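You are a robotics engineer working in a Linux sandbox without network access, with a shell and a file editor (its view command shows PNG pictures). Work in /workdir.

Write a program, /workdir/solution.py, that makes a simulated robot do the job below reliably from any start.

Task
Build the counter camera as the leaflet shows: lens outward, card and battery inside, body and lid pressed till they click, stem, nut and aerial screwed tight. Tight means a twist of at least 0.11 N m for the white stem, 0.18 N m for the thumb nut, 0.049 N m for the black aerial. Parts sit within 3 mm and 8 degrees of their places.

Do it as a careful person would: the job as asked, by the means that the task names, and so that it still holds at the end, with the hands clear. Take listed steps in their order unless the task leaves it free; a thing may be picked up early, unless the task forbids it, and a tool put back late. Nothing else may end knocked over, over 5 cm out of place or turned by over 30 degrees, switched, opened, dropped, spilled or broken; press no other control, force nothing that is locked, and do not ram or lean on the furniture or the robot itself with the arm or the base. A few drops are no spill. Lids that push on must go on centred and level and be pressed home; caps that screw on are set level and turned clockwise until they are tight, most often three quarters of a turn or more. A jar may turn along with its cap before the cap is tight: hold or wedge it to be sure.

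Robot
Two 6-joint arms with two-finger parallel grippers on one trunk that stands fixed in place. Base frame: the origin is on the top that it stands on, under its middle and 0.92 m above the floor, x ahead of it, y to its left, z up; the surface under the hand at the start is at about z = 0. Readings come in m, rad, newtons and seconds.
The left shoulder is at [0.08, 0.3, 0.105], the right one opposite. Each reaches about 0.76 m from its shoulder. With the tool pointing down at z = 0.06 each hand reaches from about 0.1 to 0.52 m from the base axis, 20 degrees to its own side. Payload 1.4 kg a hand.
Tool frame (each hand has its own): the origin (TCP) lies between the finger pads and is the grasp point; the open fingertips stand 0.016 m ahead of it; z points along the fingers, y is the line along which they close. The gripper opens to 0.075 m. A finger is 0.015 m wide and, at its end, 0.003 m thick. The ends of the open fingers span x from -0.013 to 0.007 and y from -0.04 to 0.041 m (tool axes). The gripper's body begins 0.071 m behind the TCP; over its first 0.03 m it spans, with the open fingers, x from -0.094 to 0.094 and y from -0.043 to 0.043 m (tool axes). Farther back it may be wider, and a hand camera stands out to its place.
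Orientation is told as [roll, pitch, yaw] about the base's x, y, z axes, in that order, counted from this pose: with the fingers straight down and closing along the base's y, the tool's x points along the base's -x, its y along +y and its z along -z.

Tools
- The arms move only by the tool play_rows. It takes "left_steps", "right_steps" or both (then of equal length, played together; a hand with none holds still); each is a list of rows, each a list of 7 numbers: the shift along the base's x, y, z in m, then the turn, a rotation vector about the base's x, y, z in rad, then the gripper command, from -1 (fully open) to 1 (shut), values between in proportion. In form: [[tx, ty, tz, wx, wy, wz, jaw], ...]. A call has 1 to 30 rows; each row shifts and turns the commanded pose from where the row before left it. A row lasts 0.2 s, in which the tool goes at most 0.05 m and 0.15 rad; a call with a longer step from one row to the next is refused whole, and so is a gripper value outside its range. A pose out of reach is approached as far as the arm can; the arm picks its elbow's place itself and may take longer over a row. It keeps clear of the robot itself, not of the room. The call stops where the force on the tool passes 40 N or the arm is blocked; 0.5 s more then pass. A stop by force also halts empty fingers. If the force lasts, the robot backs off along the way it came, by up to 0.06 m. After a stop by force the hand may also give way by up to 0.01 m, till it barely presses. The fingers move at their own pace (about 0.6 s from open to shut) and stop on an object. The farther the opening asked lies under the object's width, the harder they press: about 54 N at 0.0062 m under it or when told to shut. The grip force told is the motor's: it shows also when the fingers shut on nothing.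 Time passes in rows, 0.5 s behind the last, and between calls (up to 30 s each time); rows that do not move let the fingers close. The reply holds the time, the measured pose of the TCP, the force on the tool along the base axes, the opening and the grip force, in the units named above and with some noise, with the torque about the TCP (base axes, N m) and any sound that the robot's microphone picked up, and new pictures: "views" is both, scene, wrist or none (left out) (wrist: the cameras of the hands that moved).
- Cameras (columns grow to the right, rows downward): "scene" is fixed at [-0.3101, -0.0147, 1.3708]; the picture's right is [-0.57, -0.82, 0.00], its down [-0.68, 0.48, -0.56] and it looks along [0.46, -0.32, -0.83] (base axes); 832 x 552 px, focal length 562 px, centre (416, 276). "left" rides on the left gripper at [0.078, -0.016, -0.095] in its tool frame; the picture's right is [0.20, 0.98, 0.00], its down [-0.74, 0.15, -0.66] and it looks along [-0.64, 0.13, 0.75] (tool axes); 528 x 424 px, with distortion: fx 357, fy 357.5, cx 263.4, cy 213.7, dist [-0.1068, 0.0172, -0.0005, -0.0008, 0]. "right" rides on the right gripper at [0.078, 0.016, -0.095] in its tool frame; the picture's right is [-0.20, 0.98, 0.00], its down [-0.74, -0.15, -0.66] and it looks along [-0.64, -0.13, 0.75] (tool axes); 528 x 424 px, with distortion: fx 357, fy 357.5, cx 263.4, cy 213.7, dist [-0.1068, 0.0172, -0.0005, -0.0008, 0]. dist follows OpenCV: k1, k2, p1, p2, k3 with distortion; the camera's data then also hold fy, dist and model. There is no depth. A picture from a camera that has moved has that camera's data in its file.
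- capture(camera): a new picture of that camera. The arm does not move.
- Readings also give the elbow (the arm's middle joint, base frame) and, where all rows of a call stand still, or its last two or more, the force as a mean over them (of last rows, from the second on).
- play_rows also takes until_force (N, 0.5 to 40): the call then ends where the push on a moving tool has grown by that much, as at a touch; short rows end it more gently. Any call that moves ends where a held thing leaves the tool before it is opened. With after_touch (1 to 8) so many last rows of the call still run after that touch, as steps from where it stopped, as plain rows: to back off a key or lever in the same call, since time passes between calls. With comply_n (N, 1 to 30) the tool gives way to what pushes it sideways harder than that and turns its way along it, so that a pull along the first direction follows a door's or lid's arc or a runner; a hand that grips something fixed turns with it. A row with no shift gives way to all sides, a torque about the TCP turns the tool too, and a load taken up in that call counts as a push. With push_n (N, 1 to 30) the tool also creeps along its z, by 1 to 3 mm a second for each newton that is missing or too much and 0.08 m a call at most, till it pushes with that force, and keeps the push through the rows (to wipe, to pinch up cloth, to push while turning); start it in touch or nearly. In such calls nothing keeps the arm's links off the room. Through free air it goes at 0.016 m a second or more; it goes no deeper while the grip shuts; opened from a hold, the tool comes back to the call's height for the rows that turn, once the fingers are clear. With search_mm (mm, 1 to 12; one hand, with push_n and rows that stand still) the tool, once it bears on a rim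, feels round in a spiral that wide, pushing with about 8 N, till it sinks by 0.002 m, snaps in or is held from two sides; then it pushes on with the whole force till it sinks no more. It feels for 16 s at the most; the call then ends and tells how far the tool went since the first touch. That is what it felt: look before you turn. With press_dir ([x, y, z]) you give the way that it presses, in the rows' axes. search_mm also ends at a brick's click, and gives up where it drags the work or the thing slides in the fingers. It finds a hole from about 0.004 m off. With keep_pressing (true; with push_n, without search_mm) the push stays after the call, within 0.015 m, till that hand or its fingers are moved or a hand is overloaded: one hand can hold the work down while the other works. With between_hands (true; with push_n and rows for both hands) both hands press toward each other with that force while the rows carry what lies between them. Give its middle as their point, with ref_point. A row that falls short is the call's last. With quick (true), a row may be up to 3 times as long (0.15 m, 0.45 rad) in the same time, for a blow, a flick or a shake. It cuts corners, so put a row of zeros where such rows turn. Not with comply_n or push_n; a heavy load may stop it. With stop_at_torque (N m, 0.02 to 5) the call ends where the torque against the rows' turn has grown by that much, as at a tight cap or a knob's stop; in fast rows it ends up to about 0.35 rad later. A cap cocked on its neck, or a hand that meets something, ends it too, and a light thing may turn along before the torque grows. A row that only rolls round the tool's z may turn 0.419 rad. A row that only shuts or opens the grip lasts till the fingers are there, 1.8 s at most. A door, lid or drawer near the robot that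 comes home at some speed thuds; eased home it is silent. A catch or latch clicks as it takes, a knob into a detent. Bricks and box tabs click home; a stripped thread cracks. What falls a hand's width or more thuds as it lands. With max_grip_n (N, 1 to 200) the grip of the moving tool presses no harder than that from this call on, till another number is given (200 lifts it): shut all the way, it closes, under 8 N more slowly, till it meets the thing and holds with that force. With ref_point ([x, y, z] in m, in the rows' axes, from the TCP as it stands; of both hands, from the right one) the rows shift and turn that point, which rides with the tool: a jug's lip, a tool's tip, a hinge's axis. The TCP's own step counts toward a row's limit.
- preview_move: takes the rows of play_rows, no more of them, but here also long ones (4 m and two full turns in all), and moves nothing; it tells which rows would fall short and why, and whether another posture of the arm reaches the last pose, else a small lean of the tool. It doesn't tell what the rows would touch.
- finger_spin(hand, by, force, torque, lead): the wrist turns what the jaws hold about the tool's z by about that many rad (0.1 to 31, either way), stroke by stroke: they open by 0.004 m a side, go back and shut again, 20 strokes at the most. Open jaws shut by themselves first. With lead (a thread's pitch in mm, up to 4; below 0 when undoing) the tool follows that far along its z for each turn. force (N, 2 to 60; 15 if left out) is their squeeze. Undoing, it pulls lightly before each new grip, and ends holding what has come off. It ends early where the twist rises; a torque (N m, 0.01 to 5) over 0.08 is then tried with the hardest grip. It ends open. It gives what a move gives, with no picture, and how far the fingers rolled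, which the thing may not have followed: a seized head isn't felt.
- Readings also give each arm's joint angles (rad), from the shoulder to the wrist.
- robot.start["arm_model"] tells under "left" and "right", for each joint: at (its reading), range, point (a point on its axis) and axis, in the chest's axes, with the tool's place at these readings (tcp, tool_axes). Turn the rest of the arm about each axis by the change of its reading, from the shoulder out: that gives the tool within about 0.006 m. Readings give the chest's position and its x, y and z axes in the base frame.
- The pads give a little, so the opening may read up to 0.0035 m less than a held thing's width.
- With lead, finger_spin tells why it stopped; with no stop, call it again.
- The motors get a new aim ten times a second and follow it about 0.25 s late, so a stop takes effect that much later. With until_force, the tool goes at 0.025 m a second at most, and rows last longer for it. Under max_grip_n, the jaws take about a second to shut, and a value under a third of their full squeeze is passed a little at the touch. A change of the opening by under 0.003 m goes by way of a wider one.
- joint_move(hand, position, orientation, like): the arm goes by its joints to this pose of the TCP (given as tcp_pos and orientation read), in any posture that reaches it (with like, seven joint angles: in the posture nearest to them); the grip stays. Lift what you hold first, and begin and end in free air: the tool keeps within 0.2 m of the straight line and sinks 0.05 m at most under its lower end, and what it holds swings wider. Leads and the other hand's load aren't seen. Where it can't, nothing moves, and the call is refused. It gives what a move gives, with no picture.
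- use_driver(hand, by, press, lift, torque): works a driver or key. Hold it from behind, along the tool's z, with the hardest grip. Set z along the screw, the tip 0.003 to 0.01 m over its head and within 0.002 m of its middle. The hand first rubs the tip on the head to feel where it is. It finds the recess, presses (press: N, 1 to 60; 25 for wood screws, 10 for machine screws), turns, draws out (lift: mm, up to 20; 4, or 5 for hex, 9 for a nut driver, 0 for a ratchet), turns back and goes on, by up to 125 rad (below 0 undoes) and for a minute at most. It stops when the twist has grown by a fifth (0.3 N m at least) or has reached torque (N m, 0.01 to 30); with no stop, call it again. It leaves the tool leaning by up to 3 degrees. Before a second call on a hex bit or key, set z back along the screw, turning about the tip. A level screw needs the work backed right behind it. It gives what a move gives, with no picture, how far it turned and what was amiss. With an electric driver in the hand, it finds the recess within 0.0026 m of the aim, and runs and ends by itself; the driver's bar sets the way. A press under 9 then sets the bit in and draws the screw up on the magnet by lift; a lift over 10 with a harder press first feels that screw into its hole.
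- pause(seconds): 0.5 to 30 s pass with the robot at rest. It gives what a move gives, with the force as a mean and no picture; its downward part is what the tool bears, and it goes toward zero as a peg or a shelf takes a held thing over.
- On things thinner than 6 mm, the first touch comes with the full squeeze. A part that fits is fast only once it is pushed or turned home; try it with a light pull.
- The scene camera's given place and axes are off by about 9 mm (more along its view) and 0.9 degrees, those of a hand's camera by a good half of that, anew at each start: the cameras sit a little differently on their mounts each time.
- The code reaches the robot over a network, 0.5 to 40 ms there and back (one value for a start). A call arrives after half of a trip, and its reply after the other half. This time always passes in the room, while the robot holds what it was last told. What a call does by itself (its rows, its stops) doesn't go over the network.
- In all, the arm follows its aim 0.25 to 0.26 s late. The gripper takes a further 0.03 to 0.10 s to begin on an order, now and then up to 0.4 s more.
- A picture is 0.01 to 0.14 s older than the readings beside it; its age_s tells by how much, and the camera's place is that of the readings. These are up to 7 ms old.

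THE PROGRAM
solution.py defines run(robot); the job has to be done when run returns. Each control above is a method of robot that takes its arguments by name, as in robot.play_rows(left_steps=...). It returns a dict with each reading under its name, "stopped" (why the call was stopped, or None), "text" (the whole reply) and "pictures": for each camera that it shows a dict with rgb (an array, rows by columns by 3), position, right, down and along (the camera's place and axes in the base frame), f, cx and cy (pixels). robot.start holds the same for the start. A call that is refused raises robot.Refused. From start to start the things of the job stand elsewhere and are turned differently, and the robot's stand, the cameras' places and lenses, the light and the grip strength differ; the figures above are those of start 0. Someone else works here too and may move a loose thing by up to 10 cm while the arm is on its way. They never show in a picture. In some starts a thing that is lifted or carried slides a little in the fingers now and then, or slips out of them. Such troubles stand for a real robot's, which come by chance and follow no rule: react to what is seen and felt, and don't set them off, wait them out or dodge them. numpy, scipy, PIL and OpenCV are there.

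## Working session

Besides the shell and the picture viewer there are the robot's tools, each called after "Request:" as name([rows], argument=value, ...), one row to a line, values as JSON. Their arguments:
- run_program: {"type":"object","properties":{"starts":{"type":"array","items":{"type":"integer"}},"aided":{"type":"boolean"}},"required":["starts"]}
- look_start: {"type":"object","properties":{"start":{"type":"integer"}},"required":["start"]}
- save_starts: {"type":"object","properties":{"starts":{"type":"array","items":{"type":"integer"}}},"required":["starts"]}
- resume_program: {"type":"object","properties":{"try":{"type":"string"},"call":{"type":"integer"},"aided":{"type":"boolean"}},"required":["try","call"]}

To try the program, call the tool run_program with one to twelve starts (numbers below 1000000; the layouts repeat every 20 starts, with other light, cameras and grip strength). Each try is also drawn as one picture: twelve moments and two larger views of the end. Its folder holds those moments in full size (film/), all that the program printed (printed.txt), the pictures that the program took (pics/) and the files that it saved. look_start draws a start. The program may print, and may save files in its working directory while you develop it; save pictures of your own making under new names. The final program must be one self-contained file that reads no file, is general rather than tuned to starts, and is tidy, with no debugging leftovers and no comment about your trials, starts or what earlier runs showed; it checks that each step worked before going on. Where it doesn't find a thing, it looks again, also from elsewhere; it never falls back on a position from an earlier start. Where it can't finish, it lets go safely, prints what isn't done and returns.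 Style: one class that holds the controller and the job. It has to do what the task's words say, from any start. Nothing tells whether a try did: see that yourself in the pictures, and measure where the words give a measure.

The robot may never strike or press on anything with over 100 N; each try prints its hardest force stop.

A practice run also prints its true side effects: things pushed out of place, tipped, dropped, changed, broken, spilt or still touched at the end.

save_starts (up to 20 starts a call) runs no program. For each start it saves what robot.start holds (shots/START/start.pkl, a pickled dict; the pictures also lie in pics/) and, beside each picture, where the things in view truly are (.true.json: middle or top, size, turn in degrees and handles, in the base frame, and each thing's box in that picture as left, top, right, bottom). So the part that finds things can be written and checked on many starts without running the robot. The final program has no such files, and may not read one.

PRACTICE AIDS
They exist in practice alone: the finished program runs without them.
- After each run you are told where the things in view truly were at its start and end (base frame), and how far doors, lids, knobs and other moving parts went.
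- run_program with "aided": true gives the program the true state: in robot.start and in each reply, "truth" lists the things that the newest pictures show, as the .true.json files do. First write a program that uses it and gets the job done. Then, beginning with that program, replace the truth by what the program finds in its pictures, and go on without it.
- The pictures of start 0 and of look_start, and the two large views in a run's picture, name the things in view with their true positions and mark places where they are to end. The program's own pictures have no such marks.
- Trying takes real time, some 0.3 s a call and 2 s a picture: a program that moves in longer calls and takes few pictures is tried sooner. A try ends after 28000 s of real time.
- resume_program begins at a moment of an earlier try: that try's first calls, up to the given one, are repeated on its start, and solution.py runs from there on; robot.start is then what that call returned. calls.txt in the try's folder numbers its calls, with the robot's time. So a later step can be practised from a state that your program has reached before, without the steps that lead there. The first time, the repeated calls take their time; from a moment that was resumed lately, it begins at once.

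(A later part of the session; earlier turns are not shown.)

```bash
cd /workdir; cat src/e_job.py
```

```text
    # ------------------------------------------------------------ handling

    def headroom(self, name, tool):
        """How far open fingers at a tool pose have to rise to be well clear of a part."""
        top = place(self.where(name), SHAPES[name].corners)[:, 2].max()
        return np.clip(top - place(tool, PAD[None])[0, 2] + 1.4 * HOVER, HOVER, 80 * MM)

    def arrive(self, hand, tools, jaw=None):
        """Travels to the first of the tool poses, and keeps the other arm clear of them all."""
        postures = self.joints_for(hand, tools)[0]
        self.claim(hand, postures)
        require(self.travel(hand, postures[0], jaw), f'the {hand} arm found no free way')

    def confirm(self, name, hand):
        """Looks at a part that a hand is about to touch; if it is not there, it has to be found anew."""
        if not self.look(hand, searching=True).get(name):
            self.trust[self.root(name)] = min(self.trust[self.root(name)], 1)
            raise RuntimeError(f'the {name} was not where it had been seen')

    def grasp(self, hand, name, grip, width):
        """Comes down on a part and shuts the fingers on it, with the tool at a pose in the part's frame."""
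        arm = self.arms[hand]
        planned = self.where(name)
        rise = self.headroom(name, planned @ grip)
        self.arrive(hand, lifted(np.array([rise, 0])) @ planned @ grip, min(width + 2 * GAPE + 6 * MM, OPEN))
        self.loosen(self.root(name), (1, 1, 0, 0, 0, 0))
        self.confirm(name, hand)
        if norm(gap(planned @ grip, self.where(name) @ grip) * (1, 1, 1, .05, .05, .05)) > 12 * MM:
            raise RuntimeError(f'the {name} has moved')
        self.line(hand, lifted(rise) @ self.where(name) @ grip)
        require(self.line(hand, self.where(name) @ grip, until_force=15), f'the fingers met something at the {name}')
        self.confirm(name, hand)
        self.settle(hand, self.where(name) @ grip, tolerance=1.2 * MM)
        self.set_jaw(hand, 0, max_grip_n=GRIPS[name].squeeze)
        if not -4.5 * MM < arm.width - width < 2.5 * MM:
            self.set_jaw(hand, width + 2 * GAPE)
            self.trust[self.root(name)] = 1
            raise RuntimeError(f'the fingers missed the {name}')

    def pick(self, hand, name, choice):
        """Takes a part and lifts it; the pads centre it and set it square."""
        grip, pad = grips(name).tools[choice], pose(PAD)
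        self.grasp(hand, name, grip, grips(name).widths[choice])
        slip = gap(pad, self.relation(name, hand)[0] @ grip @ pad) * (1, 0, 1, 0, 1, 0)
        self.believe(name, hand, pad @ pose(slip[:3], slip[3:]) @ inv(grip @ pad), IN_HAND, grip @ pad)
        self.arms[hand].holds = name
        self.ascend(hand, HOVER + SAG)

    def let_go(self, hand, parent):
        """Opens the fingers a little; the part stays with the parent."""
        arm = self.arms[hand]
        name, arm.holds = arm.holds, None
        self.hand_over(name, parent)
        self.set_jaw(hand, arm.width + GAPE + 2 * MM)

    def withdraw(self, hand, name):
        self.ascend(hand, self.headroom(name, self.where(hand)))

    def ground(self, name, deviation):
        """Believes a part to stand on the counter, straight under where it was."""
        frame = self.where(name)
        self.believe(name, None, pose(frame[:3, 3] * (1, 1, 0), heading(frame) * Z), deviation)

    def mislay(self, name):
        """Notes that a part has fallen and has to be searched for."""
        self.ground(name, ON_COUNTER)
        self.trust[name] = 0

    def lose(self, hand):
        name, self.arms[hand].holds = self.arms[hand].holds, None
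        self.mislay(name)
        raise RuntimeError(f'the {name} slipped out of the fingers')

    def put_down(self, hand, spot):
        """Sets the held part down on the counter."""
        name = self.arms[hand].holds
        self.arrive(hand, lifted(np.array([HOVER + SAG, 0])) @ spot @ inv(self.value[name]))
        self.look(hand)
        self.line(hand, lifted(-1.5 * MM) @ spot @ inv(self.value[name]), until_force=10)
        self.let_go(hand, None)
        self.ground(name, (3, 3, .3, 2, 2, 50))
        self.withdraw(hand, name)

    def fetch(self, name):
        """Gets a part into a hand in a way that suits its seat; returns that hand."""
        for _ in range(3):
            if self.parent[name] in SIDE:
                break
            self.find(name, 'foot')
            plan = self.transfer_plan(name)
            self.pick(plan.hand, name, plan.choice)
            if plan.relay is not None:
                self.put_down(plan.hand, plan.relay)
        require(self.parent[name] in SIDE, f'no grip on the {name} suits its seat')
        return self.parent[name]

    # ------------------------------------------------------------ fitting

    def held_over(self, hand, rises):
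        """Tool poses that hold the hand's part at these heights over its seat."""
        name = self.arms[hand].holds
        return self.seat(name) @ lifted(rises) @ inv(self.value[name])

    def rise(self, name):
        return gap(self.seat(name), self.where(name))[2]

    def approach(self, hand):
        """Carries the held part over its seat, turned the easiest way; returns the hands whose cameras watch."""
        arm = self.arms[hand]
        name, seat = arm.holds, SEATS[arm.holds]
        rises = np.array([seat.hover * MM + .7 * SAG, seat.drop * MM + clearing(name), seat.entry * MM, seat.drop * MM])
        turns = np.arange(0, 360, seat.period) * DEG
        tools = self.seat(name) @ lifted(rises)[:, None] @ yawed(turns) @ inv(self.value[name])
        ease = self.ease(hand, tools, arm.width + GAPE, self.surroundings(hand))
        twist = np.abs(self.joints_for(hand, tools[0])[0][:, 5])
        self.turn_frame(name, -turns[(ease - .1 * twist).argmax()])
        self.arrive(hand, self.held_over(hand, rises))
        self.loosen(name, IN_HAND, inv(self.value[name]) @ pose(PAD))
        seen = self.look(hand)
        if not self.view(OTHER[hand], name, hand):
            return [hand]
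        if not seen.get(seat.on):
            self.cross_check(OTHER[hand], name)
        return [hand, OTHER[hand]]

    def cross_check(self, hand, name):
        """Looks at a part over its seat, and goes on to where it shows from another side."""
        self.look(hand)
        self.view(hand, name, hand)

    def watch(self, name, cameras):
        """Looks at a part and at what it goes on, which has to be where it is believed to be."""
        seen = self.look(*cameras)
        carriers = self.mounted if SEATS[name].on in ('foot', 'stem') else self.riders('arm')
        verdicts = [seen[other] for other in carriers if other in seen and other != name]
        if verdicts and not any(verdicts):
            self.trust['foot'] = min(self.trust['foot'], 1)
            raise RuntimeError(f'the {SEATS[name].on} was not where it had been seen')
        return seen.get(name)

    def line_up(self, hand, cameras, aside):
        """Brings the held part to rest just over the mouth of its seat, by what the cameras see."""
        name = self.arms[hand].holds
        entry = SEATS[name].entry * MM
        for clear in (7 * MM, 3 * MM, 3 * MM):
            require(self.watch(name, cameras), f'the {name} was not seen in the fingers')
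            miss = gap(aside @ self.seat(name) @ lifted(entry), self.where(name))
            require(norm(miss[:2]) < 2 * HOVER, f'the {name} is not over its seat')
            if norm(miss[:2]) < .8 * MM and miss[2] < 5 * MM and norm(miss[3:]) < .025:
                break
            clear = min(clear, max(miss[2], 3 * MM))
            target = aside @ self.held_over(hand, entry + clear)
            if norm(miss[:3] - clear * Z) > 3 * MM:
                self.line(hand, target, 4 * MM)
            self.settle(hand, target, self.value[name][:3, 3], clear / 5, 3)

    def feel_in(self, hand, aside):
        """Lowers the held part onto the mouth of its seat and bears on it a little; tells whether it sank in."""
        arm = self.arms[hand]
        name, seat = arm.holds, SEATS[arm.holds]
        inside = (seat.entry - min(3, (seat.entry - seat.drop) / 2)) * MM
        self.line(hand, aside @ self.held_over(hand, (seat.entry - 4) * MM), 2 * MM)
        for force in (5, 8):
            if self.rise(name) > inside:
                self.bear(hand, arm.q, force, self.value[name][:3, 3])
        return self.rise(name) < inside

    def lower(self, hand, cameras):
        """Lets the held part down into its seat; if it lands on the rim, it is tried a little to each side."""
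        arm = self.arms[hand]
        name, seat = arm.holds, SEATS[arm.holds]
        for attempt in range(7):
            aside = pose(1.2 * MM * (attempt > 1) * yawed(2.5 * attempt)[:3, 0])
            self.line_up(hand, cameras, aside)
            if self.feel_in(hand, aside):
                if self.rise(name) > (seat.drop + 1) * MM:
                    self.descend(hand, self.rise(name) - seat.drop * MM)
                self.look(*cameras)
                if self.rise(name) < max(seat.drop + 3.5, .5 * seat.entry) * MM:
                    return
            arm.trim = np.zeros(6)
            self.line(hand, lifted((seat.entry + 5) * MM - self.rise(name)) @ self.where(hand))
            self.loosen(name, IN_HAND, inv(self.value[name]) @ pose(PAD))
            self.jostle()
            if attempt % 2 and len(cameras) > 1:
                self.cross_check(cameras[1], name)
        raise RuntimeError(f'the {name} did not go into its seat')

    def descend(self, hand, depth):
        """Takes a part that has entered its seat straight down from where it is, so as not to pry at the seat."""
        self.arms[hand].trim = np.zeros(6)
        self.line(hand, pose(-depth * self.seat(self.arms[hand].holds)[:3, 2]) @ self.where(hand), 3 * MM, until_force=12)

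    def take_seated(self, name, rise, deviation):
        """Believes a part to be centred on its seat; only the stem's frame and the arm are free to turn there."""
        seat = SEATS[name]
        turn = heading(inv(self.seat(name)) @ self.where(name)) * (name in ('stem', 'arm'))
        relative = yawed(turn) @ pose(np.multiply(seat.at, MM)) @ lifted(rise)
        self.believe(name, seat.on, relative, deviation, BOSS if name == 'arm' else np.eye(4))

    def install(self, name):
        """Fetches a part, puts it into its seat and lets go of it."""
        if name in self.mounted:
            return
        hand = self.fetch(name)
        self.find('foot')
        cameras = self.approach(hand)
        self.lower(hand, cameras)
        if name == 'body':
            require(self.press(hand, PAD, 1), 'the body did not click')
        self.let_go(hand, SEATS[name].on)
        self.take_seated(name, np.clip(self.rise(name), 0, SEATS[name].drop * MM),
                         (.3, .3, 1, 70, 20, 60) if name == 'arm' else (.3, .3, 2.5, 8, 8, 8))
        self.mounted.append(name)
        self.withdraw(hand, name)
        if all(self.look(*cameras).get(name) is False for _ in range(2)) and self.is_gone(name, cameras[-1]):
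            self.mounted.remove(name)
            self.mislay(name)
            raise RuntimeError(f'the {name} did not stay on its seat')

    def is_gone(self, name, hand):
        """Whether a camera plainly sees something of another colour where a part should be."""
        pic, screens = self.snap(hand), self.screens(hand)
        self.balance(hand, pic, screens)
        shown, match = self.colour_check(name, pic, self.relation(name, (hand, 'camera'))[0], screens)
        return shown > .4 and match < .12

    # ------------------------------------------------------------ latches

    def press(self, hand, point, latches):
        """Bears down harder and harder till so many latches have been heard to take; tells whether they have."""
        posture, start = self.arms[hand].q, self.where(hand)
        for force in (4, 8, 12, 15, 18, 20):
            if self.latches >= latches or norm((self.where(hand) - start)[:2, 3]) > 8 * MM:
                break
            self.bear(hand, posture, force, point)
        self.bear(hand, self.arms[hand].q, 0)
        return self.latches >= latches

    def press_lid(self):
        """Presses the middle of the lid with the tips of the shut fingers, which cannot pry at the body."""
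        self.find('foot')
        yaws, pitches = np.array(list(itertools.product(np.arange(12) * 30 * DEG, PITCHES))).T
        touches = lifted(SHAPES['lid'].corners[:, 2].max()) @ pointing(yaws, pitches) @ pose(-TIP)
        hand, choice = self.easiest(self.where('lid') @ touches, MM, self.surroundings(without=LATCHED), pitches)
        touch = touches[choice]
        self.arrive(hand, lifted(np.array([HOVER, 0])) @ self.where('lid') @ touch, 0)
        self.confirm('lid', hand)
        self.line(hand, lifted(3 * MM) @ self.where('lid') @ touch)
        self.settle(hand, lifted(2 * MM) @ self.where('lid') @ touch, TIP, 2 * MM, 3)
        self.line(hand, lifted(-MM) @ self.where('lid') @ touch)
        self.press(hand, TIP, len(LATCHED))
        self.ascend(hand, 2 * HOVER)

    def rearm(self, handle, height):
        """Lifts a part a little and sets it back, without which a latch that has let go does not take again."""
        self.find('foot')
        ways, things = grips(handle), self.surroundings(without=[handle])
        hand, choice = self.easiest(self.where(handle) @ ways.tools, ways.widths + 2 * GAPE, things, ways.costs)
        self.grasp(hand, handle, ways.tools[choice], ways.widths[choice])
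        arm, start = self.arms[hand], self.where(hand)[2, 3]
        self.set_jaw(hand, 0, max_grip_n=40)
        posture = arm.q
        for force in range(4, 14):
            if self.where(hand)[2, 3] < start + height:
                self.bear(hand, posture, -force)
        for force in (0, 3) if handle == 'aerial' else (0, 4, 7, 10):
            if self.unlatched():
                self.bear(hand, posture, force)
        self.bear(hand, arm.q, 0)
        self.set_jaw(hand, ways.widths[choice] + 2 * GAPE)
        self.withdraw(hand, handle)

    def unlatched(self):
        return self.latches < sum(name in self.mounted for name in LATCHED)

    def latch(self):
        """Sees to it that the body and the lid, as far as they are on, have clicked and not come loose since."""
        for handle, height in (None, 0), ('aerial', 8), ('body', 5), ('lid', 5), ('aerial', 10), ('lid', 7):
            if not self.unlatched():
                return
            ready = handle is None or handle in self.mounted and self.attempt(self.rearm, handle, height * MM)
            if ready and self.unlatched() and 'lid' in self.mounted:
                self.press_lid()
        require(not self.unlatched(), 'a latch did not take')

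    # ------------------------------------------------------------ screwing

    def ring(self, name, plan, rises):
        """The tool poses of a stroke around a part at these heights over its seat, and their postures."""
        tools = pose(self.seat(name)[:3, 3]) @ lifted(rises * np.ones(len(plan.tools))) @ plan.tools
        return tools, self.joints_for(plan.hand, tools)[0]

    def stroke(self, name, plan, squeeze):
        """Grips a part, turns it clockwise and goes back open; tells whether the twist stopped it at once."""
        hand, width = plan.hand, GRIPS[name].width * MM
        rise = np.clip(self.rise(name), 0, 8 * MM)
        tools, postures = self.ring(name, plan, rise - np.linspace(0, MM, len(plan.tools)))
        self.settle(hand, tools[0], tolerance=1.2 * MM, tries=3)
        self.set_jaw(hand, 0, max_grip_n=squeeze)
        require(abs(self.arms[hand].width - width) < 5 * MM, f'the fingers missed the {name}')
        self.play(hand, postures[1:], stop_at_torque=THREADS[name].twist)
        stiff = 'torque' in (self.reply['stopped'] or '')
        reached = norm(postures - self.arms[hand].q, axis=1).argmin()
        self.set_jaw(hand, width + 2 * GAPE)
        self.play(hand, self.ring(name, plan, rise)[1][reached::-1])
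        self.loosen(name, (0, 0, .7, 0, 0, 0))
        self.jostle()
        if name == 'nut':
            self.loosen('arm', (0, 0, 0, 20, 5, 100), BOSS)
        return stiff and reached < 4

    def screw(self, name):
        """Turns a part, stroke by stroke, till it is down and the twist tells twice running that it is tight."""
        self.find('foot')
        plan = self.stroke_plan(name)
        hand, door, over = plan.hand, plan.door, self.ring(name, plan, plan.over)[0]
        self.arrive(hand, np.concatenate([over[[door]], self.ring(name, plan, 0)[0]]),
                    GRIPS[name].width * MM + 2 * GAPE + 2 * MM)
        cameras = [hand] + [OTHER[hand]] * self.view(OTHER[hand], name, hand)
        self.watch(name, cameras)
        require(self.line(hand, self.ring(name, plan, self.rise(name))[0][door], until_force=15),
                f'the fingers met something at the {name}')
        self.play(hand, self.ring(name, plan, self.rise(name))[1][door::-1])
        stops, stalled, lowest, tight, bearing = 0, 0, np.inf, False, heading(self.where('arm'))
        for _ in range(45):
            stiff = self.stroke(name, plan, THREADS[name].squeeze * np.clip(stalled / (2.5 * np.pi), 1, 2))
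            self.watch(name, cameras)
            stops, stalled = (stops + 1) * stiff, stalled + len(plan.tools) * 15 * DEG
            if self.rise(name) < lowest - .3 * MM:
                lowest, stalled = self.rise(name), 0
            tight = stops > 1 and self.rise(name) < min(stops - .5, 3.5) * MM
            if tight or name in self.done and abs(wrapped(heading(self.where('arm')) - bearing)) > 20 * DEG:
                break
        self.play(hand, self.ring(name, plan, 0)[1][:door + 1])
        self.ascend(hand, plan.over)
        require(tight, f'the {name} did not come tight')
        for part in ['arm'] * (name == 'nut') + [name]:
            self.take_seated(part, 0, (.3, .3, .5, 8, 8, 30 if part == 'arm' else 8))

    def retighten(self):
        """Tightens the nut again, and the stem through it, if the work on the arm has turned that backwards."""
        if wrapped(self.bearings[-1] - np.array(self.bearings)).max() > 4 * DEG:
            self.done.remove('stem')
            self.persist(self.screw, 'nut')
            self.persist(self.latch)
            self.done.append('stem')

    # ------------------------------------------------------------ the job

    def back_off(self):
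        """Lifts any hand that is down among the things, opening it first unless it carries a part."""
        for hand, arm in self.arms.items():
            if min(self.room(hand, arm.q))[0] < 12 * MM:
                arm.trim = np.zeros(6)
                if not arm.holds and arm.jaw < arm.width - MM:
                    self.set_jaw(hand, arm.width + 2 * GAPE)
                self.ascend(hand, 2 * HOVER)
            arm.claim = np.zeros((0, 6))
        self.jostle()

    def attempt(self, step, *arguments):
        """Does a step, or gets back into free air if it breaks off; tells whether it worked."""
        try:
            step(*arguments)
            return True
        except (RuntimeError, self.robot.Refused) as setback:
            print('Setback:', setback)
        with contextlib.suppress(RuntimeError, self.robot.Refused):
            self.back_off()
        return False

    def persist(self, step, *arguments):
        """Does a step, and begins it anew each time that it breaks off."""
        require(any(self.attempt(step, *arguments) for _ in range(7)), 'too many setbacks')

    def assemble(self, name):
        """Does the leaflet's step for one part."""
        if name == 'arm':
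            self.choose_bearing()
        self.persist(self.install, name)
        if name in THREADS:
            self.persist(self.screw, name)
        self.persist(self.latch)
        self.done.append(name)
        if 'nut' in self.done:
            self.bearings.append(heading(self.where('arm')))

    def stand_back(self):
        """Sets down whatever is still in a hand and takes both arms out of the way."""
        for hand, arm in self.arms.items():
            with contextlib.suppress(RuntimeError, self.robot.Refused):
                if arm.holds:
                    name, things = arm.holds, self.surroundings(hand)
                    spots = self.free_spots(name, things)
                    self.put_down(hand, spots[self.ease(hand, spots[None] @ inv(self.value[name]), arm.width, things).argmax()])
            with contextlib.suppress(RuntimeError, self.robot.Refused):
                self.park(hand)

    def build(self):
        """Does the whole job, or as much of it as can be done, and says what is left."""
        try:
            self.wake()
            self.survey()
            for name in SEATS:
                self.assemble(name)
            self.retighten()
            print('The camera is built.')
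        except (RuntimeError, self.robot.Refused) as reason:
            print(f'Giving up: {reason}. Not done:', ', '.join(name for name in SEATS if name not in self.done))
        self.stand_back()


def run(robot):
    CameraBuilder(robot).build()
```

Request:
run_program(starts=[36,37,38,39,40,41,42,43], aided=true)

```text
start 36: the program ran to its end; ended at 628 s after 306 calls; force stops 0; side effects: none; picture: runs/021_start36/film.png
truly, at the start (base frame, m): round black foot middle [0.335, 0.026, 0.017], turned -92.0 degrees; grey arm middle [0.272, 0.186, 0.023], turned 64.0 degrees; red memory card middle [0.278, -0.238, 0.024], turned -78.0 degrees; orange battery middle [0.116, -0.11, 0.029], turned -96.0 degrees; white stem middle [0.404, 0.259, 0.059], turned -74.0 degrees; thumb nut middle [0.506, 0.22, 0.008], turned -108.0 degrees; white camera body middle [0.427, -0.096, 0.036], turned -61.0 degrees; grey lid middle [0.217, 0.052, 0.012], turned -60.0 degrees; black aerial middle [0.42, 0.201, 0.052], turned -74.0 degrees; blue parts block middle [0.303, -0.233, 0.01], turned -78.0 degrees; blue parts board middle [0.33, 0.206, 0.01], turned -74.0 degrees; green tray middle [0.527, -0.387, 0.008], turned -90.0 degrees; small green bag middle [0.298, -0.47, 0.049], its own corners [[0.194, -0.388, 0.049], [0.184, -0.538, 0.049], [0.384, -0.551, 0.048], [0.394, -0.401, 0.048]], 100% lying open; small red bag middle [0.296, -0.467, 0.045], its own corners [[0.187, -0.392, 0.044], [0.186, -0.542, 0.045], [0.386, -0.542, 0.044], [0.387, -0.392, 0.044]], 100% lying open; small red bag middle [0.297, -0.469, 0.041], its own corners [[0.187, -0.394, 0.041], [0.188, -0.544, 0.041], [0.388, -0.544, 0.04], [0.387, -0.394, 0.04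]], 100% lying open; small blue bag middle [0.294, -0.468, 0.037], its own corners [[0.185, -0.394, 0.037], [0.185, -0.544, 0.036], [0.385, -0.543, 0.036], [0.385, -0.393, 0.036]], 100% lying open
truly, at the end (base frame, m): round black foot middle [0.335, 0.026, 0.017], turned -92.0 degrees; grey arm middle [0.272, 0.186, 0.023], turned 64.0 degrees; red memory card middle [0.278, -0.238, 0.024], turned -78.0 degrees; orange battery middle [0.116, -0.11, 0.029], turned -96.0 degrees; white stem middle [0.404, 0.259, 0.059], turned -74.0 degrees; thumb nut middle [0.506, 0.22, 0.008], turned -108.0 degrees; white camera body middle [0.427, -0.096, 0.036], turned -61.0 degrees; grey lid middle [0.217, 0.052, 0.012], turned -60.0 degrees; black aerial middle [0.42, 0.201, 0.052], turned -74.0 degrees; small green bag middle [0.298, -0.47, 0.049], its own corners [[0.194, -0.388, 0.049], [0.184, -0.538, 0.049], [0.384, -0.551, 0.048], [0.394, -0.401, 0.048]], 100% lying open; small red bag middle [0.296, -0.467, 0.045], its own corners [[0.187, -0.392, 0.044], [0.186, -0.542, 0.045], [0.386, -0.542, 0.044], [0.387, -0.392, 0.044]], 100% lying open; small red bag middle [0.294, -0.481, 0.051], its own corners [[0.19, -0.398, 0.051], [0.179, -0.547, 0.051], [0.379, -0.562, 0.05], [0.389, -0.412, 0.051]], 100% lying open; small blue bag middle [0.296, -0.48, 0.047], its own corners [[0.19, -0.4, 0.047], [0.183, -0.55, 0.047], [0.383, -0.559, 0.046], [0.39, -0.409, 0.046]], 100% lying open; small red bag middle [0.297, -0.469, 0.041], its own corners [[0.187, -0.394, 0.041], [0.188, -0.544, 0.041], [0.388, -0.544, 0.04], [0.387, -0.394, 0.04]], 100% lying open; small blue bag middle [0.294, -0.468, 0.037], its own corners [[0.185, -0.394, 0.037], [0.185, -0.544, 0.036],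 [0.385, -0.543, 0.036], [0.385, -0.393, 0.036]], 100% lying open; small green bag middle [0.296, -0.48, 0.043], its own corners [[0.18, -0.415, 0.043], [0.193, -0.564, 0.042], [0.392, -0.548, 0.042], [0.38, -0.398, 0.042]], 100% lying open
truly, parts that move: spares drawer slides from 0 (shut) to 250 (open) mm: 0 at the start, 0 to 0 on the way, 0 at the end; stationery drawer slides from 0 (shut) to 250 (open) mm: 0 at the start, 0 to 0 on the way, 0 at the end
Giving up: found no leaflet. Not done: stem, arm, nut, body, card, battery, lid, aerial

start 37: the program ran to its end; ended at 1162 s after 840 calls; force stops 0; side effects: none; picture: runs/021_start37/film.png
truly, at the start (base frame, m): round black foot middle [0.249, 0.012, 0.017], turned 27.0 degrees; grey arm middle [0.324, 0.301, 0.023], turned -79.0 degrees; red memory card middle [0.276, -0.245, 0.024], turned -65.0 degrees; orange battery middle [0.304, -0.137, 0.029], turned -65.0 degrees; white stem middle [0.437, 0.232, 0.059], turned -114.0 degrees; thumb nut middle [0.43, -0.06, 0.008], turned 164.0 degrees; white camera body middle [0.453, -0.144, 0.036], turned -119.0 degrees; grey lid middle [0.432, 0.028, 0.012], turned -11.0 degrees; black aerial middle [0.413, 0.178, 0.052], turned -114.0 degrees; blue parts board middle [0.347, 0.239, 0.01], turned -114.0 degrees; blue parts block middle [0.3, -0.234, 0.01], turned -65.0 degrees; green tray middle [0.527, -0.387, 0.008], turned -90.0 degrees; small green bag middle [0.298, -0.47, 0.049], its own corners [[0.194, -0.388, 0.049], [0.184, -0.538, 0.049], [0.384, -0.551, 0.048], [0.394, -0.401, 0.048]], 100% lying open; small red bag middle [0.296, -0.467, 0.045], its own corners [[0.187, -0.392, 0.044], [0.186, -0.542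, 0.045], [0.386, -0.542, 0.044], [0.387, -0.392, 0.044]], 100% lying open; small red bag middle [0.297, -0.469, 0.041], its own corners [[0.187, -0.394, 0.041], [0.188, -0.544, 0.041], [0.388, -0.544, 0.04], [0.387, -0.394, 0.04]], 100% lying open; small blue bag middle [0.294, -0.468, 0.037], its own corners [[0.185, -0.394, 0.037], [0.185, -0.544, 0.036], [0.385, -0.543, 0.036], [0.385, -0.393, 0.036]], 100% lying open
truly, at the end (base frame, m): round black foot middle [0.249, 0.012, 0.017], turned 27.0 degrees; grey arm middle [0.265, 0.053, 0.104], turned 158.0 degrees; white stem middle [0.249, 0.012, 0.073], turned -116.0 degrees; thumb nut middle [0.249, 0.012, 0.119], turned -151.0 degrees; white camera body middle [0.277, 0.082, 0.139], turned 158.0 degrees; grey lid middle [0.28, 0.091, 0.177], turned -22.0 degrees; black aerial middle [0.266, 0.055, 0.209], turned -85.0 degrees; small green bag middle [0.298, -0.47, 0.049], its own corners [[0.194, -0.388, 0.049], [0.184, -0.538, 0.049], [0.384, -0.551, 0.048], [0.394, -0.401, 0.048]], 100% lying open; small red bag middle [0.296, -0.467, 0.045], its own corners [[0.187, -0.392, 0.044], [0.186, -0.542, 0.045], [0.386, -0.542, 0.044], [0.387, -0.392, 0.044]], 100% lying open; small red bag middle [0.294, -0.481, 0.051], its own corners [[0.19, -0.398, 0.051], [0.179, -0.547, 0.051], [0.379, -0.562, 0.05], [0.389, -0.412, 0.051]], 100% lying open; small blue bag middle [0.296, -0.48, 0.047], its own corners [[0.19, -0.4, 0.047], [0.183, -0.55, 0.047], [0.383, -0.559, 0.046], [0.39, -0.409, 0.046]], 100% lying open; small red bag middle [0.297, -0.469, 0.041], its own corners [[0.187, -0.394, 0.041], [0.188, -0.544, 0.041], [0.388, -0.544, 0.04], [0.387, -0.394, 0.04]], 100% lying open; small green bag middle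 [0.296, -0.48, 0.043], its own corners [[0.18, -0.415, 0.043], [0.193, -0.564, 0.042], [0.392, -0.548, 0.042], [0.38, -0.398, 0.042]], 100% lying open; small blue bag middle [0.294, -0.468, 0.037], its own corners [[0.185, -0.394, 0.037], [0.185, -0.544, 0.036], [0.385, -0.543, 0.036], [0.385, -0.393, 0.036]], 100% lying open; small red bag middle [0.293, -0.465, 0.033], its own corners [[0.178, -0.399, 0.032], [0.189, -0.548, 0.032], [0.389, -0.533, 0.032], [0.377, -0.384, 0.032]], 100% lying open; small blue bag middle [0.294, -0.481, 0.039], its own corners [[0.189, -0.399, 0.039], [0.18, -0.549, 0.038], [0.379, -0.562, 0.038], [0.389, -0.412, 0.038]], 100% lying open
truly, parts that move: spares drawer slides from 0 (shut) to 250 (open) mm: 0 at the start, 0 to 0 on the way, 0 at the end; stationery drawer slides from 0 (shut) to 250 (open) mm: 0 at the start, 0 to 0 on the way, 0 at the end
The camera is built.

start 38: the program ran to its end; ended at 1015 s after 669 calls; force stops 0; side effects: none; picture: runs/021_start38/film.png
truly, at the start (base frame, m): round black foot middle [0.268, 0.063, 0.017], turned -101.0 degrees; grey arm middle [0.324, 0.352, 0.007], turned 69.0 degrees; red memory card middle [0.236, -0.105, 0.024], turned -102.0 degrees; orange battery middle [0.165, -0.11, 0.029], turned 60.0 degrees; white stem middle [0.376, 0.249, 0.059], turned -96.0 degrees; thumb nut middle [0.398, 0.002, 0.008], turned -18.0 degrees; white camera body middle [0.381, -0.101, 0.036], turned -17.0 degrees; grey lid middle [0.089, 0.136, 0.012], turned 48.0 degrees; black aerial middle [0.37, 0.19, 0.052], turned -96.0 degrees; green tray middle [0.477, -0.337, 0.008], turned -90.0 degrees; blue parts board middle [0.289, 0.228, 0.01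], turned -96.0 degrees; small green bag middle [0.248, -0.42, 0.049], its own corners [[0.144, -0.338, 0.049], [0.134, -0.488, 0.049], [0.334, -0.501, 0.048], [0.344, -0.351, 0.048]], 100% lying open; small red bag middle [0.246, -0.417, 0.045], its own corners [[0.137, -0.342, 0.044], [0.136, -0.492, 0.045], [0.336, -0.492, 0.044], [0.337, -0.342, 0.044]], 100% lying open; small blue bag middle [0.244, -0.418, 0.037], its own corners [[0.135, -0.344, 0.037], [0.135, -0.494, 0.036], [0.335, -0.493, 0.036], [0.335, -0.343, 0.036]], 100% lying open; small red bag middle [0.243, -0.415, 0.033], its own corners [[0.128, -0.349, 0.032], [0.139, -0.498, 0.032], [0.339, -0.483, 0.032], [0.327, -0.334, 0.032]], 100% lying open; small red bag middle [0.244, -0.431, 0.051], its own corners [[0.14, -0.348, 0.051], [0.129, -0.497, 0.051], [0.329, -0.512, 0.05], [0.339, -0.362, 0.051]], 100% lying open
truly, at the end (base frame, m): round black foot middle [0.268, 0.063, 0.017], turned -101.0 degrees; grey arm middle [0.296, 0.029, 0.104], turned 39.0 degrees; white stem middle [0.268, 0.063, 0.073], turned -83.0 degrees; thumb nut middle [0.268, 0.063, 0.119], turned 23.0 degrees; white camera body middle [0.316, 0.004, 0.139], turned 40.0 degrees; grey lid middle [0.321, -0.003, 0.177], turned 40.0 degrees; black aerial middle [0.297, 0.027, 0.209], turned -49.0 degrees; small green bag middle [0.248, -0.42, 0.049], its own corners [[0.144, -0.338, 0.049], [0.134, -0.488, 0.049], [0.334, -0.501, 0.048], [0.344, -0.351, 0.048]], 100% lying open; small red bag middle [0.244, -0.431, 0.051], its own corners [[0.14, -0.348, 0.051], [0.129, -0.497, 0.051], [0.329, -0.512, 0.05], [0.339, -0.362, 0.051]], 100% lying open; small red bag middle [0.246, -0.417, 0.045], its own corners [[0.137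, -0.342, 0.044], [0.136, -0.492, 0.045], [0.336, -0.492, 0.044], [0.337, -0.342, 0.044]], 100% lying open; small blue bag middle [0.244, -0.418, 0.037], its own corners [[0.135, -0.344, 0.037], [0.135, -0.494, 0.036], [0.335, -0.493, 0.036], [0.335, -0.343, 0.036]], 100% lying open; small red bag middle [0.243, -0.415, 0.033], its own corners [[0.128, -0.349, 0.032], [0.139, -0.498, 0.032], [0.339, -0.483, 0.032], [0.327, -0.334, 0.032]], 100% lying open; blue parts board middle [0.289, 0.228, 0.01], turned -96.0 degrees; green tray middle [0.477, -0.337, 0.008], turned -90.0 degrees; blue tray middle [0.477, -0.524, 0.008], turned -90.0 degrees; blue parts block middle [0.261, -0.111, 0.01], turned -102.0 degrees
truly, parts that move: spares drawer slides from 0 (shut) to 250 (open) mm: 0 at the start, 0 to 0 on the way, 0 at the end; stationery drawer slides from 0 (shut) to 250 (open) mm: 0 at the start, 0 to 0 on the way, 0 at the end
The camera is built.

start 39: the program ran to its end; ended at 1098 s after 780 calls; force stops 0; side effects: none; picture: runs/021_start39/film.png
truly, at the start (base frame, m): round black foot middle [0.392, -0.012, 0.017], turned 78.0 degrees; grey arm middle [0.256, 0.34, 0.01], turned 62.0 degrees; red memory card middle [0.155, -0.098, 0.024], turned -70.0 degrees; orange battery middle [0.171, -0.199, 0.029], turned -98.0 degrees; white stem middle [0.437, 0.26, 0.059], turned -91.0 degrees; thumb nut middle [0.259, -0.01, 0.008], turned 46.0 degrees; white camera body middle [0.417, -0.191, 0.036], turned 100.0 degrees; grey lid middle [0.16, 0.09, 0.012], turned -102.0 degrees; black aerial middle [0.436, 0.2, 0.052], turned -91.0 degrees; blue parts board middle [0.352, 0.231, 0.01], turned -91.0 degrees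; green tray middle [0.527, -0.387, 0.008], turned -90.0 degrees; small green bag middle [0.298, -0.47, 0.049], its own corners [[0.194, -0.388, 0.049], [0.184, -0.538, 0.049], [0.384, -0.551, 0.048], [0.394, -0.401, 0.048]], 100% lying open; small red bag middle [0.296, -0.467, 0.045], its own corners [[0.187, -0.392, 0.044], [0.186, -0.542, 0.045], [0.386, -0.542, 0.044], [0.387, -0.392, 0.044]], 100% lying open; small red bag middle [0.297, -0.469, 0.041], its own corners [[0.187, -0.394, 0.041], [0.188, -0.544, 0.041], [0.388, -0.544, 0.04], [0.387, -0.394, 0.04]], 100% lying open; small blue bag middle [0.294, -0.468, 0.037], its own corners [[0.185, -0.394, 0.037], [0.185, -0.544, 0.036], [0.385, -0.543, 0.036], [0.385, -0.393, 0.036]], 100% lying open; small red bag middle [0.293, -0.465, 0.033], its own corners [[0.178, -0.399, 0.032], [0.189, -0.548, 0.032], [0.389, -0.533, 0.032], [0.377, -0.384, 0.032]], 100% lying open
truly, at the end (base frame, m): round black foot middle [0.392, -0.013, 0.017], turned 78.0 degrees; grey arm middle [0.355, 0.011, 0.104], turned -123.0 degrees; white stem middle [0.392, -0.013, 0.073], turned -144.0 degrees; white camera body middle [0.328, 0.029, 0.139], turned -123.0 degrees; grey lid middle [0.321, 0.034, 0.177], turned -123.0 degrees; black aerial middle [0.353, 0.013, 0.209], turned 163.0 degrees; small green bag middle [0.298, -0.47, 0.049], its own corners [[0.194, -0.388, 0.049], [0.184, -0.538, 0.049], [0.384, -0.551, 0.048], [0.394, -0.401, 0.048]], 100% lying open; small red bag middle [0.296, -0.467, 0.045], its own corners [[0.187, -0.392, 0.044], [0.186, -0.542, 0.045], [0.386, -0.542, 0.044], [0.387, -0.392, 0.044]], 100% lying open; small red bag middle [0.294, -0.481, 0.051], its own corners [[0.19, -0.398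, 0.051], [0.179, -0.547, 0.051], [0.379, -0.562, 0.05], [0.389, -0.412, 0.051]], 100% lying open; small red bag middle [0.297, -0.469, 0.041], its own corners [[0.187, -0.394, 0.041], [0.188, -0.544, 0.041], [0.388, -0.544, 0.04], [0.387, -0.394, 0.04]], 100% lying open; small green bag middle [0.296, -0.48, 0.043], its own corners [[0.18, -0.415, 0.043], [0.193, -0.564, 0.042], [0.392, -0.548, 0.042], [0.38, -0.398, 0.042]], 100% lying open; small blue bag middle [0.294, -0.468, 0.037], its own corners [[0.185, -0.394, 0.037], [0.185, -0.544, 0.036], [0.385, -0.543, 0.036], [0.385, -0.393, 0.036]], 100% lying open; small red bag middle [0.293, -0.465, 0.033], its own corners [[0.178, -0.399, 0.032], [0.189, -0.548, 0.032], [0.389, -0.533, 0.032], [0.377, -0.384, 0.032]], 100% lying open; blue parts board middle [0.351, 0.231, 0.01], turned -91.0 degrees; flat brown box middle [0.286, -0.474, 0.015], turned -90.0 degrees; green tray middle [0.527, -0.387, 0.008], turned -90.0 degrees
truly, parts that move: spares drawer slides from 0 (shut) to 250 (open) mm: 0 at the start, 0 to 0 on the way, 0 at the end; stationery drawer slides from 0 (shut) to 250 (open) mm: 0 at the start, 0 to 0 on the way, 0 at the end
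The camera is built.

start 40: the program ran to its end; ended at 1126 s after 765 calls; force stops 0; side effects: none; picture: runs/021_start40/film.png
truly, at the start (base frame, m): round black foot middle [0.399, 0.032, 0.017], turned -63.0 degrees; grey arm middle [0.355, 0.307, 0.007], turned -98.0 degrees; red memory card middle [0.264, -0.184, 0.024], turned -98.0 degrees; orange battery middle [0.255, 0.074, 0.029], turned 33.0 degrees; white stem middle [0.438, 0.224, 0.059], turned -90.0 degrees; thumb nut middle [0.221, -0.046, 0.008], turned 156.0 degrees; white camera body middle [0.414, -0.125, 0.036], turned -98.0 degrees; grey lid middle [0.141, -0.076, 0.012], turned 108.0 degrees; black aerial middle [0.438, 0.164, 0.052], turned -90.0 degrees; blue parts board middle [0.353, 0.195, 0.01], turned -90.0 degrees; blue parts block middle [0.289, -0.188, 0.01], turned -98.0 degrees; green tray middle [0.527, -0.387, 0.008], turned -90.0 degrees; small green bag middle [0.298, -0.47, 0.049], its own corners [[0.194, -0.388, 0.049], [0.184, -0.538, 0.049], [0.384, -0.551, 0.048], [0.394, -0.401, 0.048]], 100% lying open; small red bag middle [0.296, -0.467, 0.045], its own corners [[0.187, -0.392, 0.044], [0.186, -0.542, 0.045], [0.386, -0.542, 0.044], [0.387, -0.392, 0.044]], 100% lying open; small red bag middle [0.297, -0.469, 0.041], its own corners [[0.187, -0.394, 0.041], [0.188, -0.544, 0.041], [0.388, -0.544, 0.04], [0.387, -0.394, 0.04]], 100% lying open; small blue bag middle [0.294, -0.468, 0.037], its own corners [[0.185, -0.394, 0.037], [0.185, -0.544, 0.036], [0.385, -0.543, 0.036], [0.385, -0.393, 0.036]], 100% lying open
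truly, at the end (base frame, m): round black foot middle [0.399, 0.032, 0.017], turned -64.0 degrees; grey arm middle [0.364, 0.058, 0.104], turned -127.0 degrees; white stem middle [0.399, 0.032, 0.073], turned -131.0 degrees; thumb nut middle [0.399, 0.032, 0.119], turned 151.0 degrees; white camera body middle [0.338, 0.077, 0.139], turned -127.0 degrees; grey lid middle [0.331, 0.082, 0.178], turned -127.0 degrees; black aerial middle [0.362, 0.06, 0.209], turned -36.0 degrees; small green bag middle [0.298, -0.47, 0.049], its own corners [[0.194, -0.388, 0.049], [0.184, -0.538, 0.049], [0.384, -0.551, 0.048], [0.394, -0.401, 0.048]], 100% lying open; small red bag middle [0.296, -0.467, 0.045], its own corners [[0.187, -0.392, 0.044], [0.186, -0.542, 0.045], [0.386, -0.542, 0.044], [0.387, -0.392, 0.044]], 100% lying open; small red bag middle [0.294, -0.481, 0.051], its own corners [[0.19, -0.398, 0.051], [0.179, -0.547, 0.051], [0.379, -0.562, 0.05], [0.389, -0.412, 0.051]], 100% lying open; small blue bag middle [0.294, -0.468, 0.037], its own corners [[0.185, -0.394, 0.037], [0.185, -0.544, 0.036], [0.385, -0.543, 0.036], [0.385, -0.393, 0.036]], 100% lying open; small green bag middle [0.296, -0.48, 0.043], its own corners [[0.18, -0.415, 0.043], [0.193, -0.564, 0.042], [0.392, -0.548, 0.042], [0.38, -0.398, 0.042]], 100% lying open; small red bag middle [0.293, -0.465, 0.033], its own corners [[0.178, -0.399, 0.032], [0.189, -0.548, 0.032], [0.389, -0.533, 0.032], [0.377, -0.384, 0.032]], 100% lying open; blue parts board middle [0.353, 0.195, 0.01], turned -90.0 degrees; blue parts block middle [0.289, -0.188, 0.01], turned -98.0 degrees; green tray middle [0.527, -0.387, 0.008], turned -90.0 degrees
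truly, parts that move: spares drawer slides from 0 (shut) to 250 (open) mm: 0 at the start, 0 to 0 on the way, 0 at the end
The camera is built.

start 41: the program ran to its end; ended at 265 s after 140 calls; force stops 0; side effects: none; picture: runs/021_start41/film.png
truly, at the start (base frame, m): round black foot middle [0.35, 0.02, 0.017], turned -90.0 degrees; grey arm middle [0.22, 0.256, 0.015], turned 95.0 degrees; orange battery middle [0.461, -0.004, 0.029], turned 64.0 degrees; white stem middle [0.45, 0.261, 0.059], turned -93.0 degrees; thumb nut middle [0.232, -0.072, 0.008], turned 66.0 degrees; white camera body middle [0.443, -0.161, 0.036], turned -115.0 degrees; grey lid middle [0.112, -0.016, 0.012], turned 112.0 degrees; black aerial middle [0.446, 0.202, 0.052], turned -93.0 degrees; blue parts board middle [0.363, 0.236, 0.01], turned -93.0 degrees; green tray middle [0.527, -0.387, 0.008], turned -90.0 degrees; blue parts block middle [0.272, -0.169, 0.01], turned -56.0 degrees; small green bag middle [0.298, -0.47, 0.049], its own corners [[0.194, -0.388, 0.049], [0.184, -0.538, 0.049], [0.384, -0.551, 0.048], [0.394, -0.401, 0.048]], 100% lying open; small red bag middle [0.296, -0.467, 0.045], its own corners [[0.187, -0.392, 0.044], [0.186, -0.542, 0.045], [0.386, -0.542, 0.044], [0.387, -0.392, 0.044]], 100% lying open; small red bag middle [0.297, -0.469, 0.041], its own corners [[0.187, -0.394, 0.041], [0.188, -0.544, 0.041], [0.388, -0.544, 0.04], [0.387, -0.394, 0.04]], 100% lying open; small blue bag middle [0.294, -0.468, 0.037], its own corners [[0.185, -0.394, 0.037], [0.185, -0.544, 0.036], [0.385, -0.543, 0.036], [0.385, -0.393, 0.036]], 100% lying open; small red bag middle [0.293, -0.465, 0.033], its own corners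 [[0.178, -0.399, 0.032], [0.189, -0.548, 0.032], [0.389, -0.533, 0.032], [0.377, -0.384, 0.032]], 100% lying open
truly, at the end (base frame, m): round black foot middle [0.35, 0.02, 0.017], turned -90.0 degrees; grey arm middle [0.22, 0.256, 0.015], turned 95.0 degrees; orange battery middle [0.461, -0.004, 0.029], turned 64.0 degrees; white stem middle [0.35, 0.02, 0.073], turned -142.0 degrees; thumb nut middle [0.232, -0.072, 0.008], turned 66.0 degrees; white camera body middle [0.443, -0.161, 0.036], turned -115.0 degrees; grey lid middle [0.112, -0.016, 0.012], turned 112.0 degrees; black aerial middle [0.446, 0.202, 0.052], turned -93.0 degrees; small green bag middle [0.298, -0.47, 0.049], its own corners [[0.194, -0.388, 0.049], [0.184, -0.538, 0.049], [0.384, -0.551, 0.048], [0.394, -0.401, 0.048]], 100% lying open; small red bag middle [0.296, -0.467, 0.045], its own corners [[0.187, -0.392, 0.044], [0.186, -0.542, 0.045], [0.386, -0.542, 0.044], [0.387, -0.392, 0.044]], 100% lying open; small red bag middle [0.294, -0.481, 0.051], its own corners [[0.19, -0.398, 0.051], [0.179, -0.547, 0.051], [0.379, -0.562, 0.05], [0.389, -0.412, 0.051]], 100% lying open; small blue bag middle [0.296, -0.48, 0.047], its own corners [[0.19, -0.4, 0.047], [0.183, -0.55, 0.047], [0.383, -0.559, 0.046], [0.39, -0.409, 0.046]], 100% lying open; small red bag middle [0.297, -0.469, 0.041], its own corners [[0.187, -0.394, 0.041], [0.188, -0.544, 0.041], [0.388, -0.544, 0.04], [0.387, -0.394, 0.04]], 100% lying open; small blue bag middle [0.294, -0.468, 0.037], its own corners [[0.185, -0.394, 0.037], [0.185, -0.544, 0.036], [0.385, -0.543, 0.036], [0.385, -0.393, 0.036]], 100% lying open; small green bag middle [0.296, -0.48, 0.043], its own corners [[0.18, -0.415, 0.043],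 [0.193, -0.564, 0.042], [0.392, -0.548, 0.042], [0.38, -0.398, 0.042]], 100% lying open; small red bag middle [0.293, -0.465, 0.033], its own corners [[0.178, -0.399, 0.032], [0.189, -0.548, 0.032], [0.389, -0.533, 0.032], [0.377, -0.384, 0.032]], 100% lying open
truly, parts that move: spares drawer slides from 0 (shut) to 250 (open) mm: 0 at the start, 0 to 0 on the way, 0 at the end; stationery drawer slides from 0 (shut) to 250 (open) mm: 0 at the start, 0 to 0 on the way, 0 at the end
Giving up: too many setbacks. Not done: arm, nut, body, card, battery, lid, aerial

start 42: the program ran to its end; ended at 1463 s after 1039 calls; force stops 0; side effects: none; picture: runs/021_start42/film.png
truly, at the start (base frame, m): round black foot middle [0.348, 0.098, 0.017], turned 89.0 degrees; grey arm middle [0.337, 0.355, 0.007], turned 83.0 degrees; red memory card middle [0.228, -0.127, 0.024], turned -100.0 degrees; orange battery middle [0.146, -0.123, 0.029], turned 154.0 degrees; white stem middle [0.385, 0.275, 0.059], turned -90.0 degrees; thumb nut middle [0.17, 0.122, 0.008], turned -82.0 degrees; white camera body middle [0.419, -0.078, 0.036], turned -34.0 degrees; grey lid middle [0.259, -0.051, 0.012], turned 180.0 degrees; black aerial middle [0.385, 0.215, 0.052], turned -90.0 degrees; green tray middle [0.477, -0.337, 0.008], turned -90.0 degrees; blue parts board middle [0.3, 0.245, 0.01], turned -90.0 degrees; small green bag middle [0.248, -0.42, 0.049], its own corners [[0.144, -0.338, 0.049], [0.134, -0.488, 0.049], [0.334, -0.501, 0.048], [0.344, -0.351, 0.048]], 100% lying open; small red bag middle [0.246, -0.417, 0.045], its own corners [[0.137, -0.342, 0.044], [0.136, -0.492, 0.045], [0.336, -0.492, 0.044], [0.337, -0.342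, 0.044]], 100% lying open; small blue bag middle [0.244, -0.418, 0.037], its own corners [[0.135, -0.344, 0.037], [0.135, -0.494, 0.036], [0.335, -0.493, 0.036], [0.335, -0.343, 0.036]], 100% lying open; small red bag middle [0.243, -0.415, 0.033], its own corners [[0.128, -0.349, 0.032], [0.139, -0.498, 0.032], [0.339, -0.483, 0.032], [0.327, -0.334, 0.032]], 100% lying open; small red bag middle [0.244, -0.431, 0.051], its own corners [[0.14, -0.348, 0.051], [0.129, -0.497, 0.051], [0.329, -0.512, 0.05], [0.339, -0.362, 0.051]], 100% lying open
truly, at the end (base frame, m): round black foot middle [0.348, 0.098, 0.017], turned 89.0 degrees; grey arm middle [0.379, 0.067, 0.104], turned 45.0 degrees; white stem middle [0.348, 0.098, 0.073], turned -18.0 degrees; thumb nut middle [0.348, 0.098, 0.119], turned 43.0 degrees; white camera body middle [0.402, 0.045, 0.139], turned 45.0 degrees; grey lid middle [0.408, 0.038, 0.178], turned -135.0 degrees; black aerial middle [0.381, 0.065, 0.21], turned -8.0 degrees; small green bag middle [0.248, -0.42, 0.049], its own corners [[0.144, -0.338, 0.049], [0.134, -0.488, 0.049], [0.334, -0.501, 0.048], [0.344, -0.351, 0.048]], 100% lying open; small red bag middle [0.244, -0.431, 0.051], its own corners [[0.14, -0.348, 0.051], [0.129, -0.497, 0.051], [0.329, -0.512, 0.05], [0.339, -0.362, 0.051]], 100% lying open; small red bag middle [0.246, -0.417, 0.045], its own corners [[0.137, -0.342, 0.044], [0.136, -0.492, 0.045], [0.336, -0.492, 0.044], [0.337, -0.342, 0.044]], 100% lying open; small blue bag middle [0.244, -0.418, 0.037], its own corners [[0.135, -0.344, 0.037], [0.135, -0.494, 0.036], [0.335, -0.493, 0.036], [0.335, -0.343, 0.036]], 100% lying open; small red bag middle [0.243, -0.415, 0.033], its own corners [[0.128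, -0.349, 0.032], [0.139, -0.498, 0.032], [0.339, -0.483, 0.032], [0.327, -0.334, 0.032]], 100% lying open; blue parts board middle [0.3, 0.245, 0.01], turned -90.0 degrees; green tray middle [0.477, -0.337, 0.008], turned -90.0 degrees; blue tray middle [0.477, -0.524, 0.008], turned -90.0 degrees; blue parts block middle [0.253, -0.131, 0.01], turned -100.0 degrees
truly, parts that move: spares drawer slides from 0 (shut) to 250 (open) mm: 0 at the start, 0 to 0 on the way, 0 at the end; stationery drawer slides from 0 (shut) to 250 (open) mm: 0 at the start, 0 to 0 on the way, 0 at the end
The camera is built.

start 43: the program ran to its end; ended at 1454 s after 1102 calls; force stops 0; side effects: none; picture: runs/021_start43/film.png
truly, at the start (base frame, m): round black foot middle [0.169, -0.007, 0.017], turned 91.0 degrees; grey arm middle [0.409, -0.025, 0.007], turned 89.0 degrees; red memory card middle [0.196, -0.137, 0.024], turned -93.0 degrees; orange battery middle [0.484, -0.176, 0.029], turned 105.0 degrees; white stem middle [0.404, 0.21, 0.059], turned -90.0 degrees; white camera body middle [0.41, -0.151, 0.036], turned 65.0 degrees; grey lid middle [0.469, 0.049, 0.012], turned -166.0 degrees; black aerial middle [0.405, 0.15, 0.052], turned -90.0 degrees; blue parts board middle [0.32, 0.18, 0.01], turned -90.0 degrees; green tray middle [0.527, -0.387, 0.008], turned -90.0 degrees; small green bag middle [0.298, -0.47, 0.049], its own corners [[0.194, -0.388, 0.049], [0.184, -0.538, 0.049], [0.384, -0.551, 0.048], [0.394, -0.401, 0.048]], 100% lying open; small red bag middle [0.296, -0.467, 0.045], its own corners [[0.187, -0.392, 0.044], [0.186, -0.542, 0.045], [0.386, -0.542, 0.044], [0.387, -0.392, 0.044]], 100% lying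 open; small red bag middle [0.297, -0.469, 0.041], its own corners [[0.187, -0.394, 0.041], [0.188, -0.544, 0.041], [0.388, -0.544, 0.04], [0.387, -0.394, 0.04]], 100% lying open; small blue bag middle [0.294, -0.468, 0.037], its own corners [[0.185, -0.394, 0.037], [0.185, -0.544, 0.036], [0.385, -0.543, 0.036], [0.385, -0.393, 0.036]], 100% lying open; small red bag middle [0.293, -0.465, 0.033], its own corners [[0.178, -0.399, 0.032], [0.189, -0.548, 0.032], [0.389, -0.533, 0.032], [0.377, -0.384, 0.032]], 100% lying open; small red bag middle [0.294, -0.481, 0.051], its own corners [[0.19, -0.398, 0.051], [0.179, -0.547, 0.051], [0.379, -0.562, 0.05], [0.389, -0.412, 0.051]], 100% lying open
truly, at the end (base frame, m): round black foot middle [0.169, -0.007, 0.017], turned 90.0 degrees; grey arm middle [0.202, 0.022, 0.104], turned 131.0 degrees; white stem middle [0.169, -0.007, 0.073], turned -137.0 degrees; thumb nut middle [0.169, -0.007, 0.119], turned 174.0 degrees; white camera body middle [0.226, 0.043, 0.139], turned 131.0 degrees; grey lid middle [0.233, 0.049, 0.178], turned 130.0 degrees; black aerial middle [0.204, 0.024, 0.209], turned -33.0 degrees; small green bag middle [0.298, -0.47, 0.049], its own corners [[0.194, -0.388, 0.049], [0.184, -0.538, 0.049], [0.384, -0.551, 0.048], [0.394, -0.401, 0.048]], 100% lying open; small red bag middle [0.296, -0.467, 0.045], its own corners [[0.187, -0.392, 0.044], [0.186, -0.542, 0.045], [0.386, -0.542, 0.044], [0.387, -0.392, 0.044]], 100% lying open; small red bag middle [0.294, -0.481, 0.051], its own corners [[0.19, -0.398, 0.051], [0.179, -0.547, 0.051], [0.379, -0.562, 0.05], [0.389, -0.412, 0.051]], 100% lying open; small blue bag middle [0.296, -0.48, 0.047], its own corners [[0.19, -0.4, 0.047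], [0.183, -0.55, 0.047], [0.383, -0.559, 0.046], [0.39, -0.409, 0.046]], 100% lying open; small red bag middle [0.297, -0.469, 0.041], its own corners [[0.187, -0.394, 0.041], [0.188, -0.544, 0.041], [0.388, -0.544, 0.04], [0.387, -0.394, 0.04]], 100% lying open; small blue bag middle [0.294, -0.468, 0.037], its own corners [[0.185, -0.394, 0.037], [0.185, -0.544, 0.036], [0.385, -0.543, 0.036], [0.385, -0.393, 0.036]], 100% lying open; small green bag middle [0.296, -0.48, 0.043], its own corners [[0.18, -0.415, 0.043], [0.193, -0.564, 0.042], [0.392, -0.548, 0.042], [0.38, -0.398, 0.042]], 100% lying open; small red bag middle [0.293, -0.465, 0.033], its own corners [[0.178, -0.399, 0.032], [0.189, -0.548, 0.032], [0.389, -0.533, 0.032], [0.377, -0.384, 0.032]], 100% lying open; small blue bag middle [0.294, -0.481, 0.039], its own corners [[0.189, -0.399, 0.039], [0.18, -0.549, 0.038], [0.379, -0.562, 0.038], [0.389, -0.412, 0.038]], 100% lying open
truly, parts that move: spares drawer slides from 0 (shut) to 250 (open) mm: 0 at the start, 0 to 0 on the way, 0 at the end; stationery drawer slides from 0 (shut) to 250 (open) mm: 0 at the start, 0 to 0 on the way, 0 at the end
The camera is built.
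```

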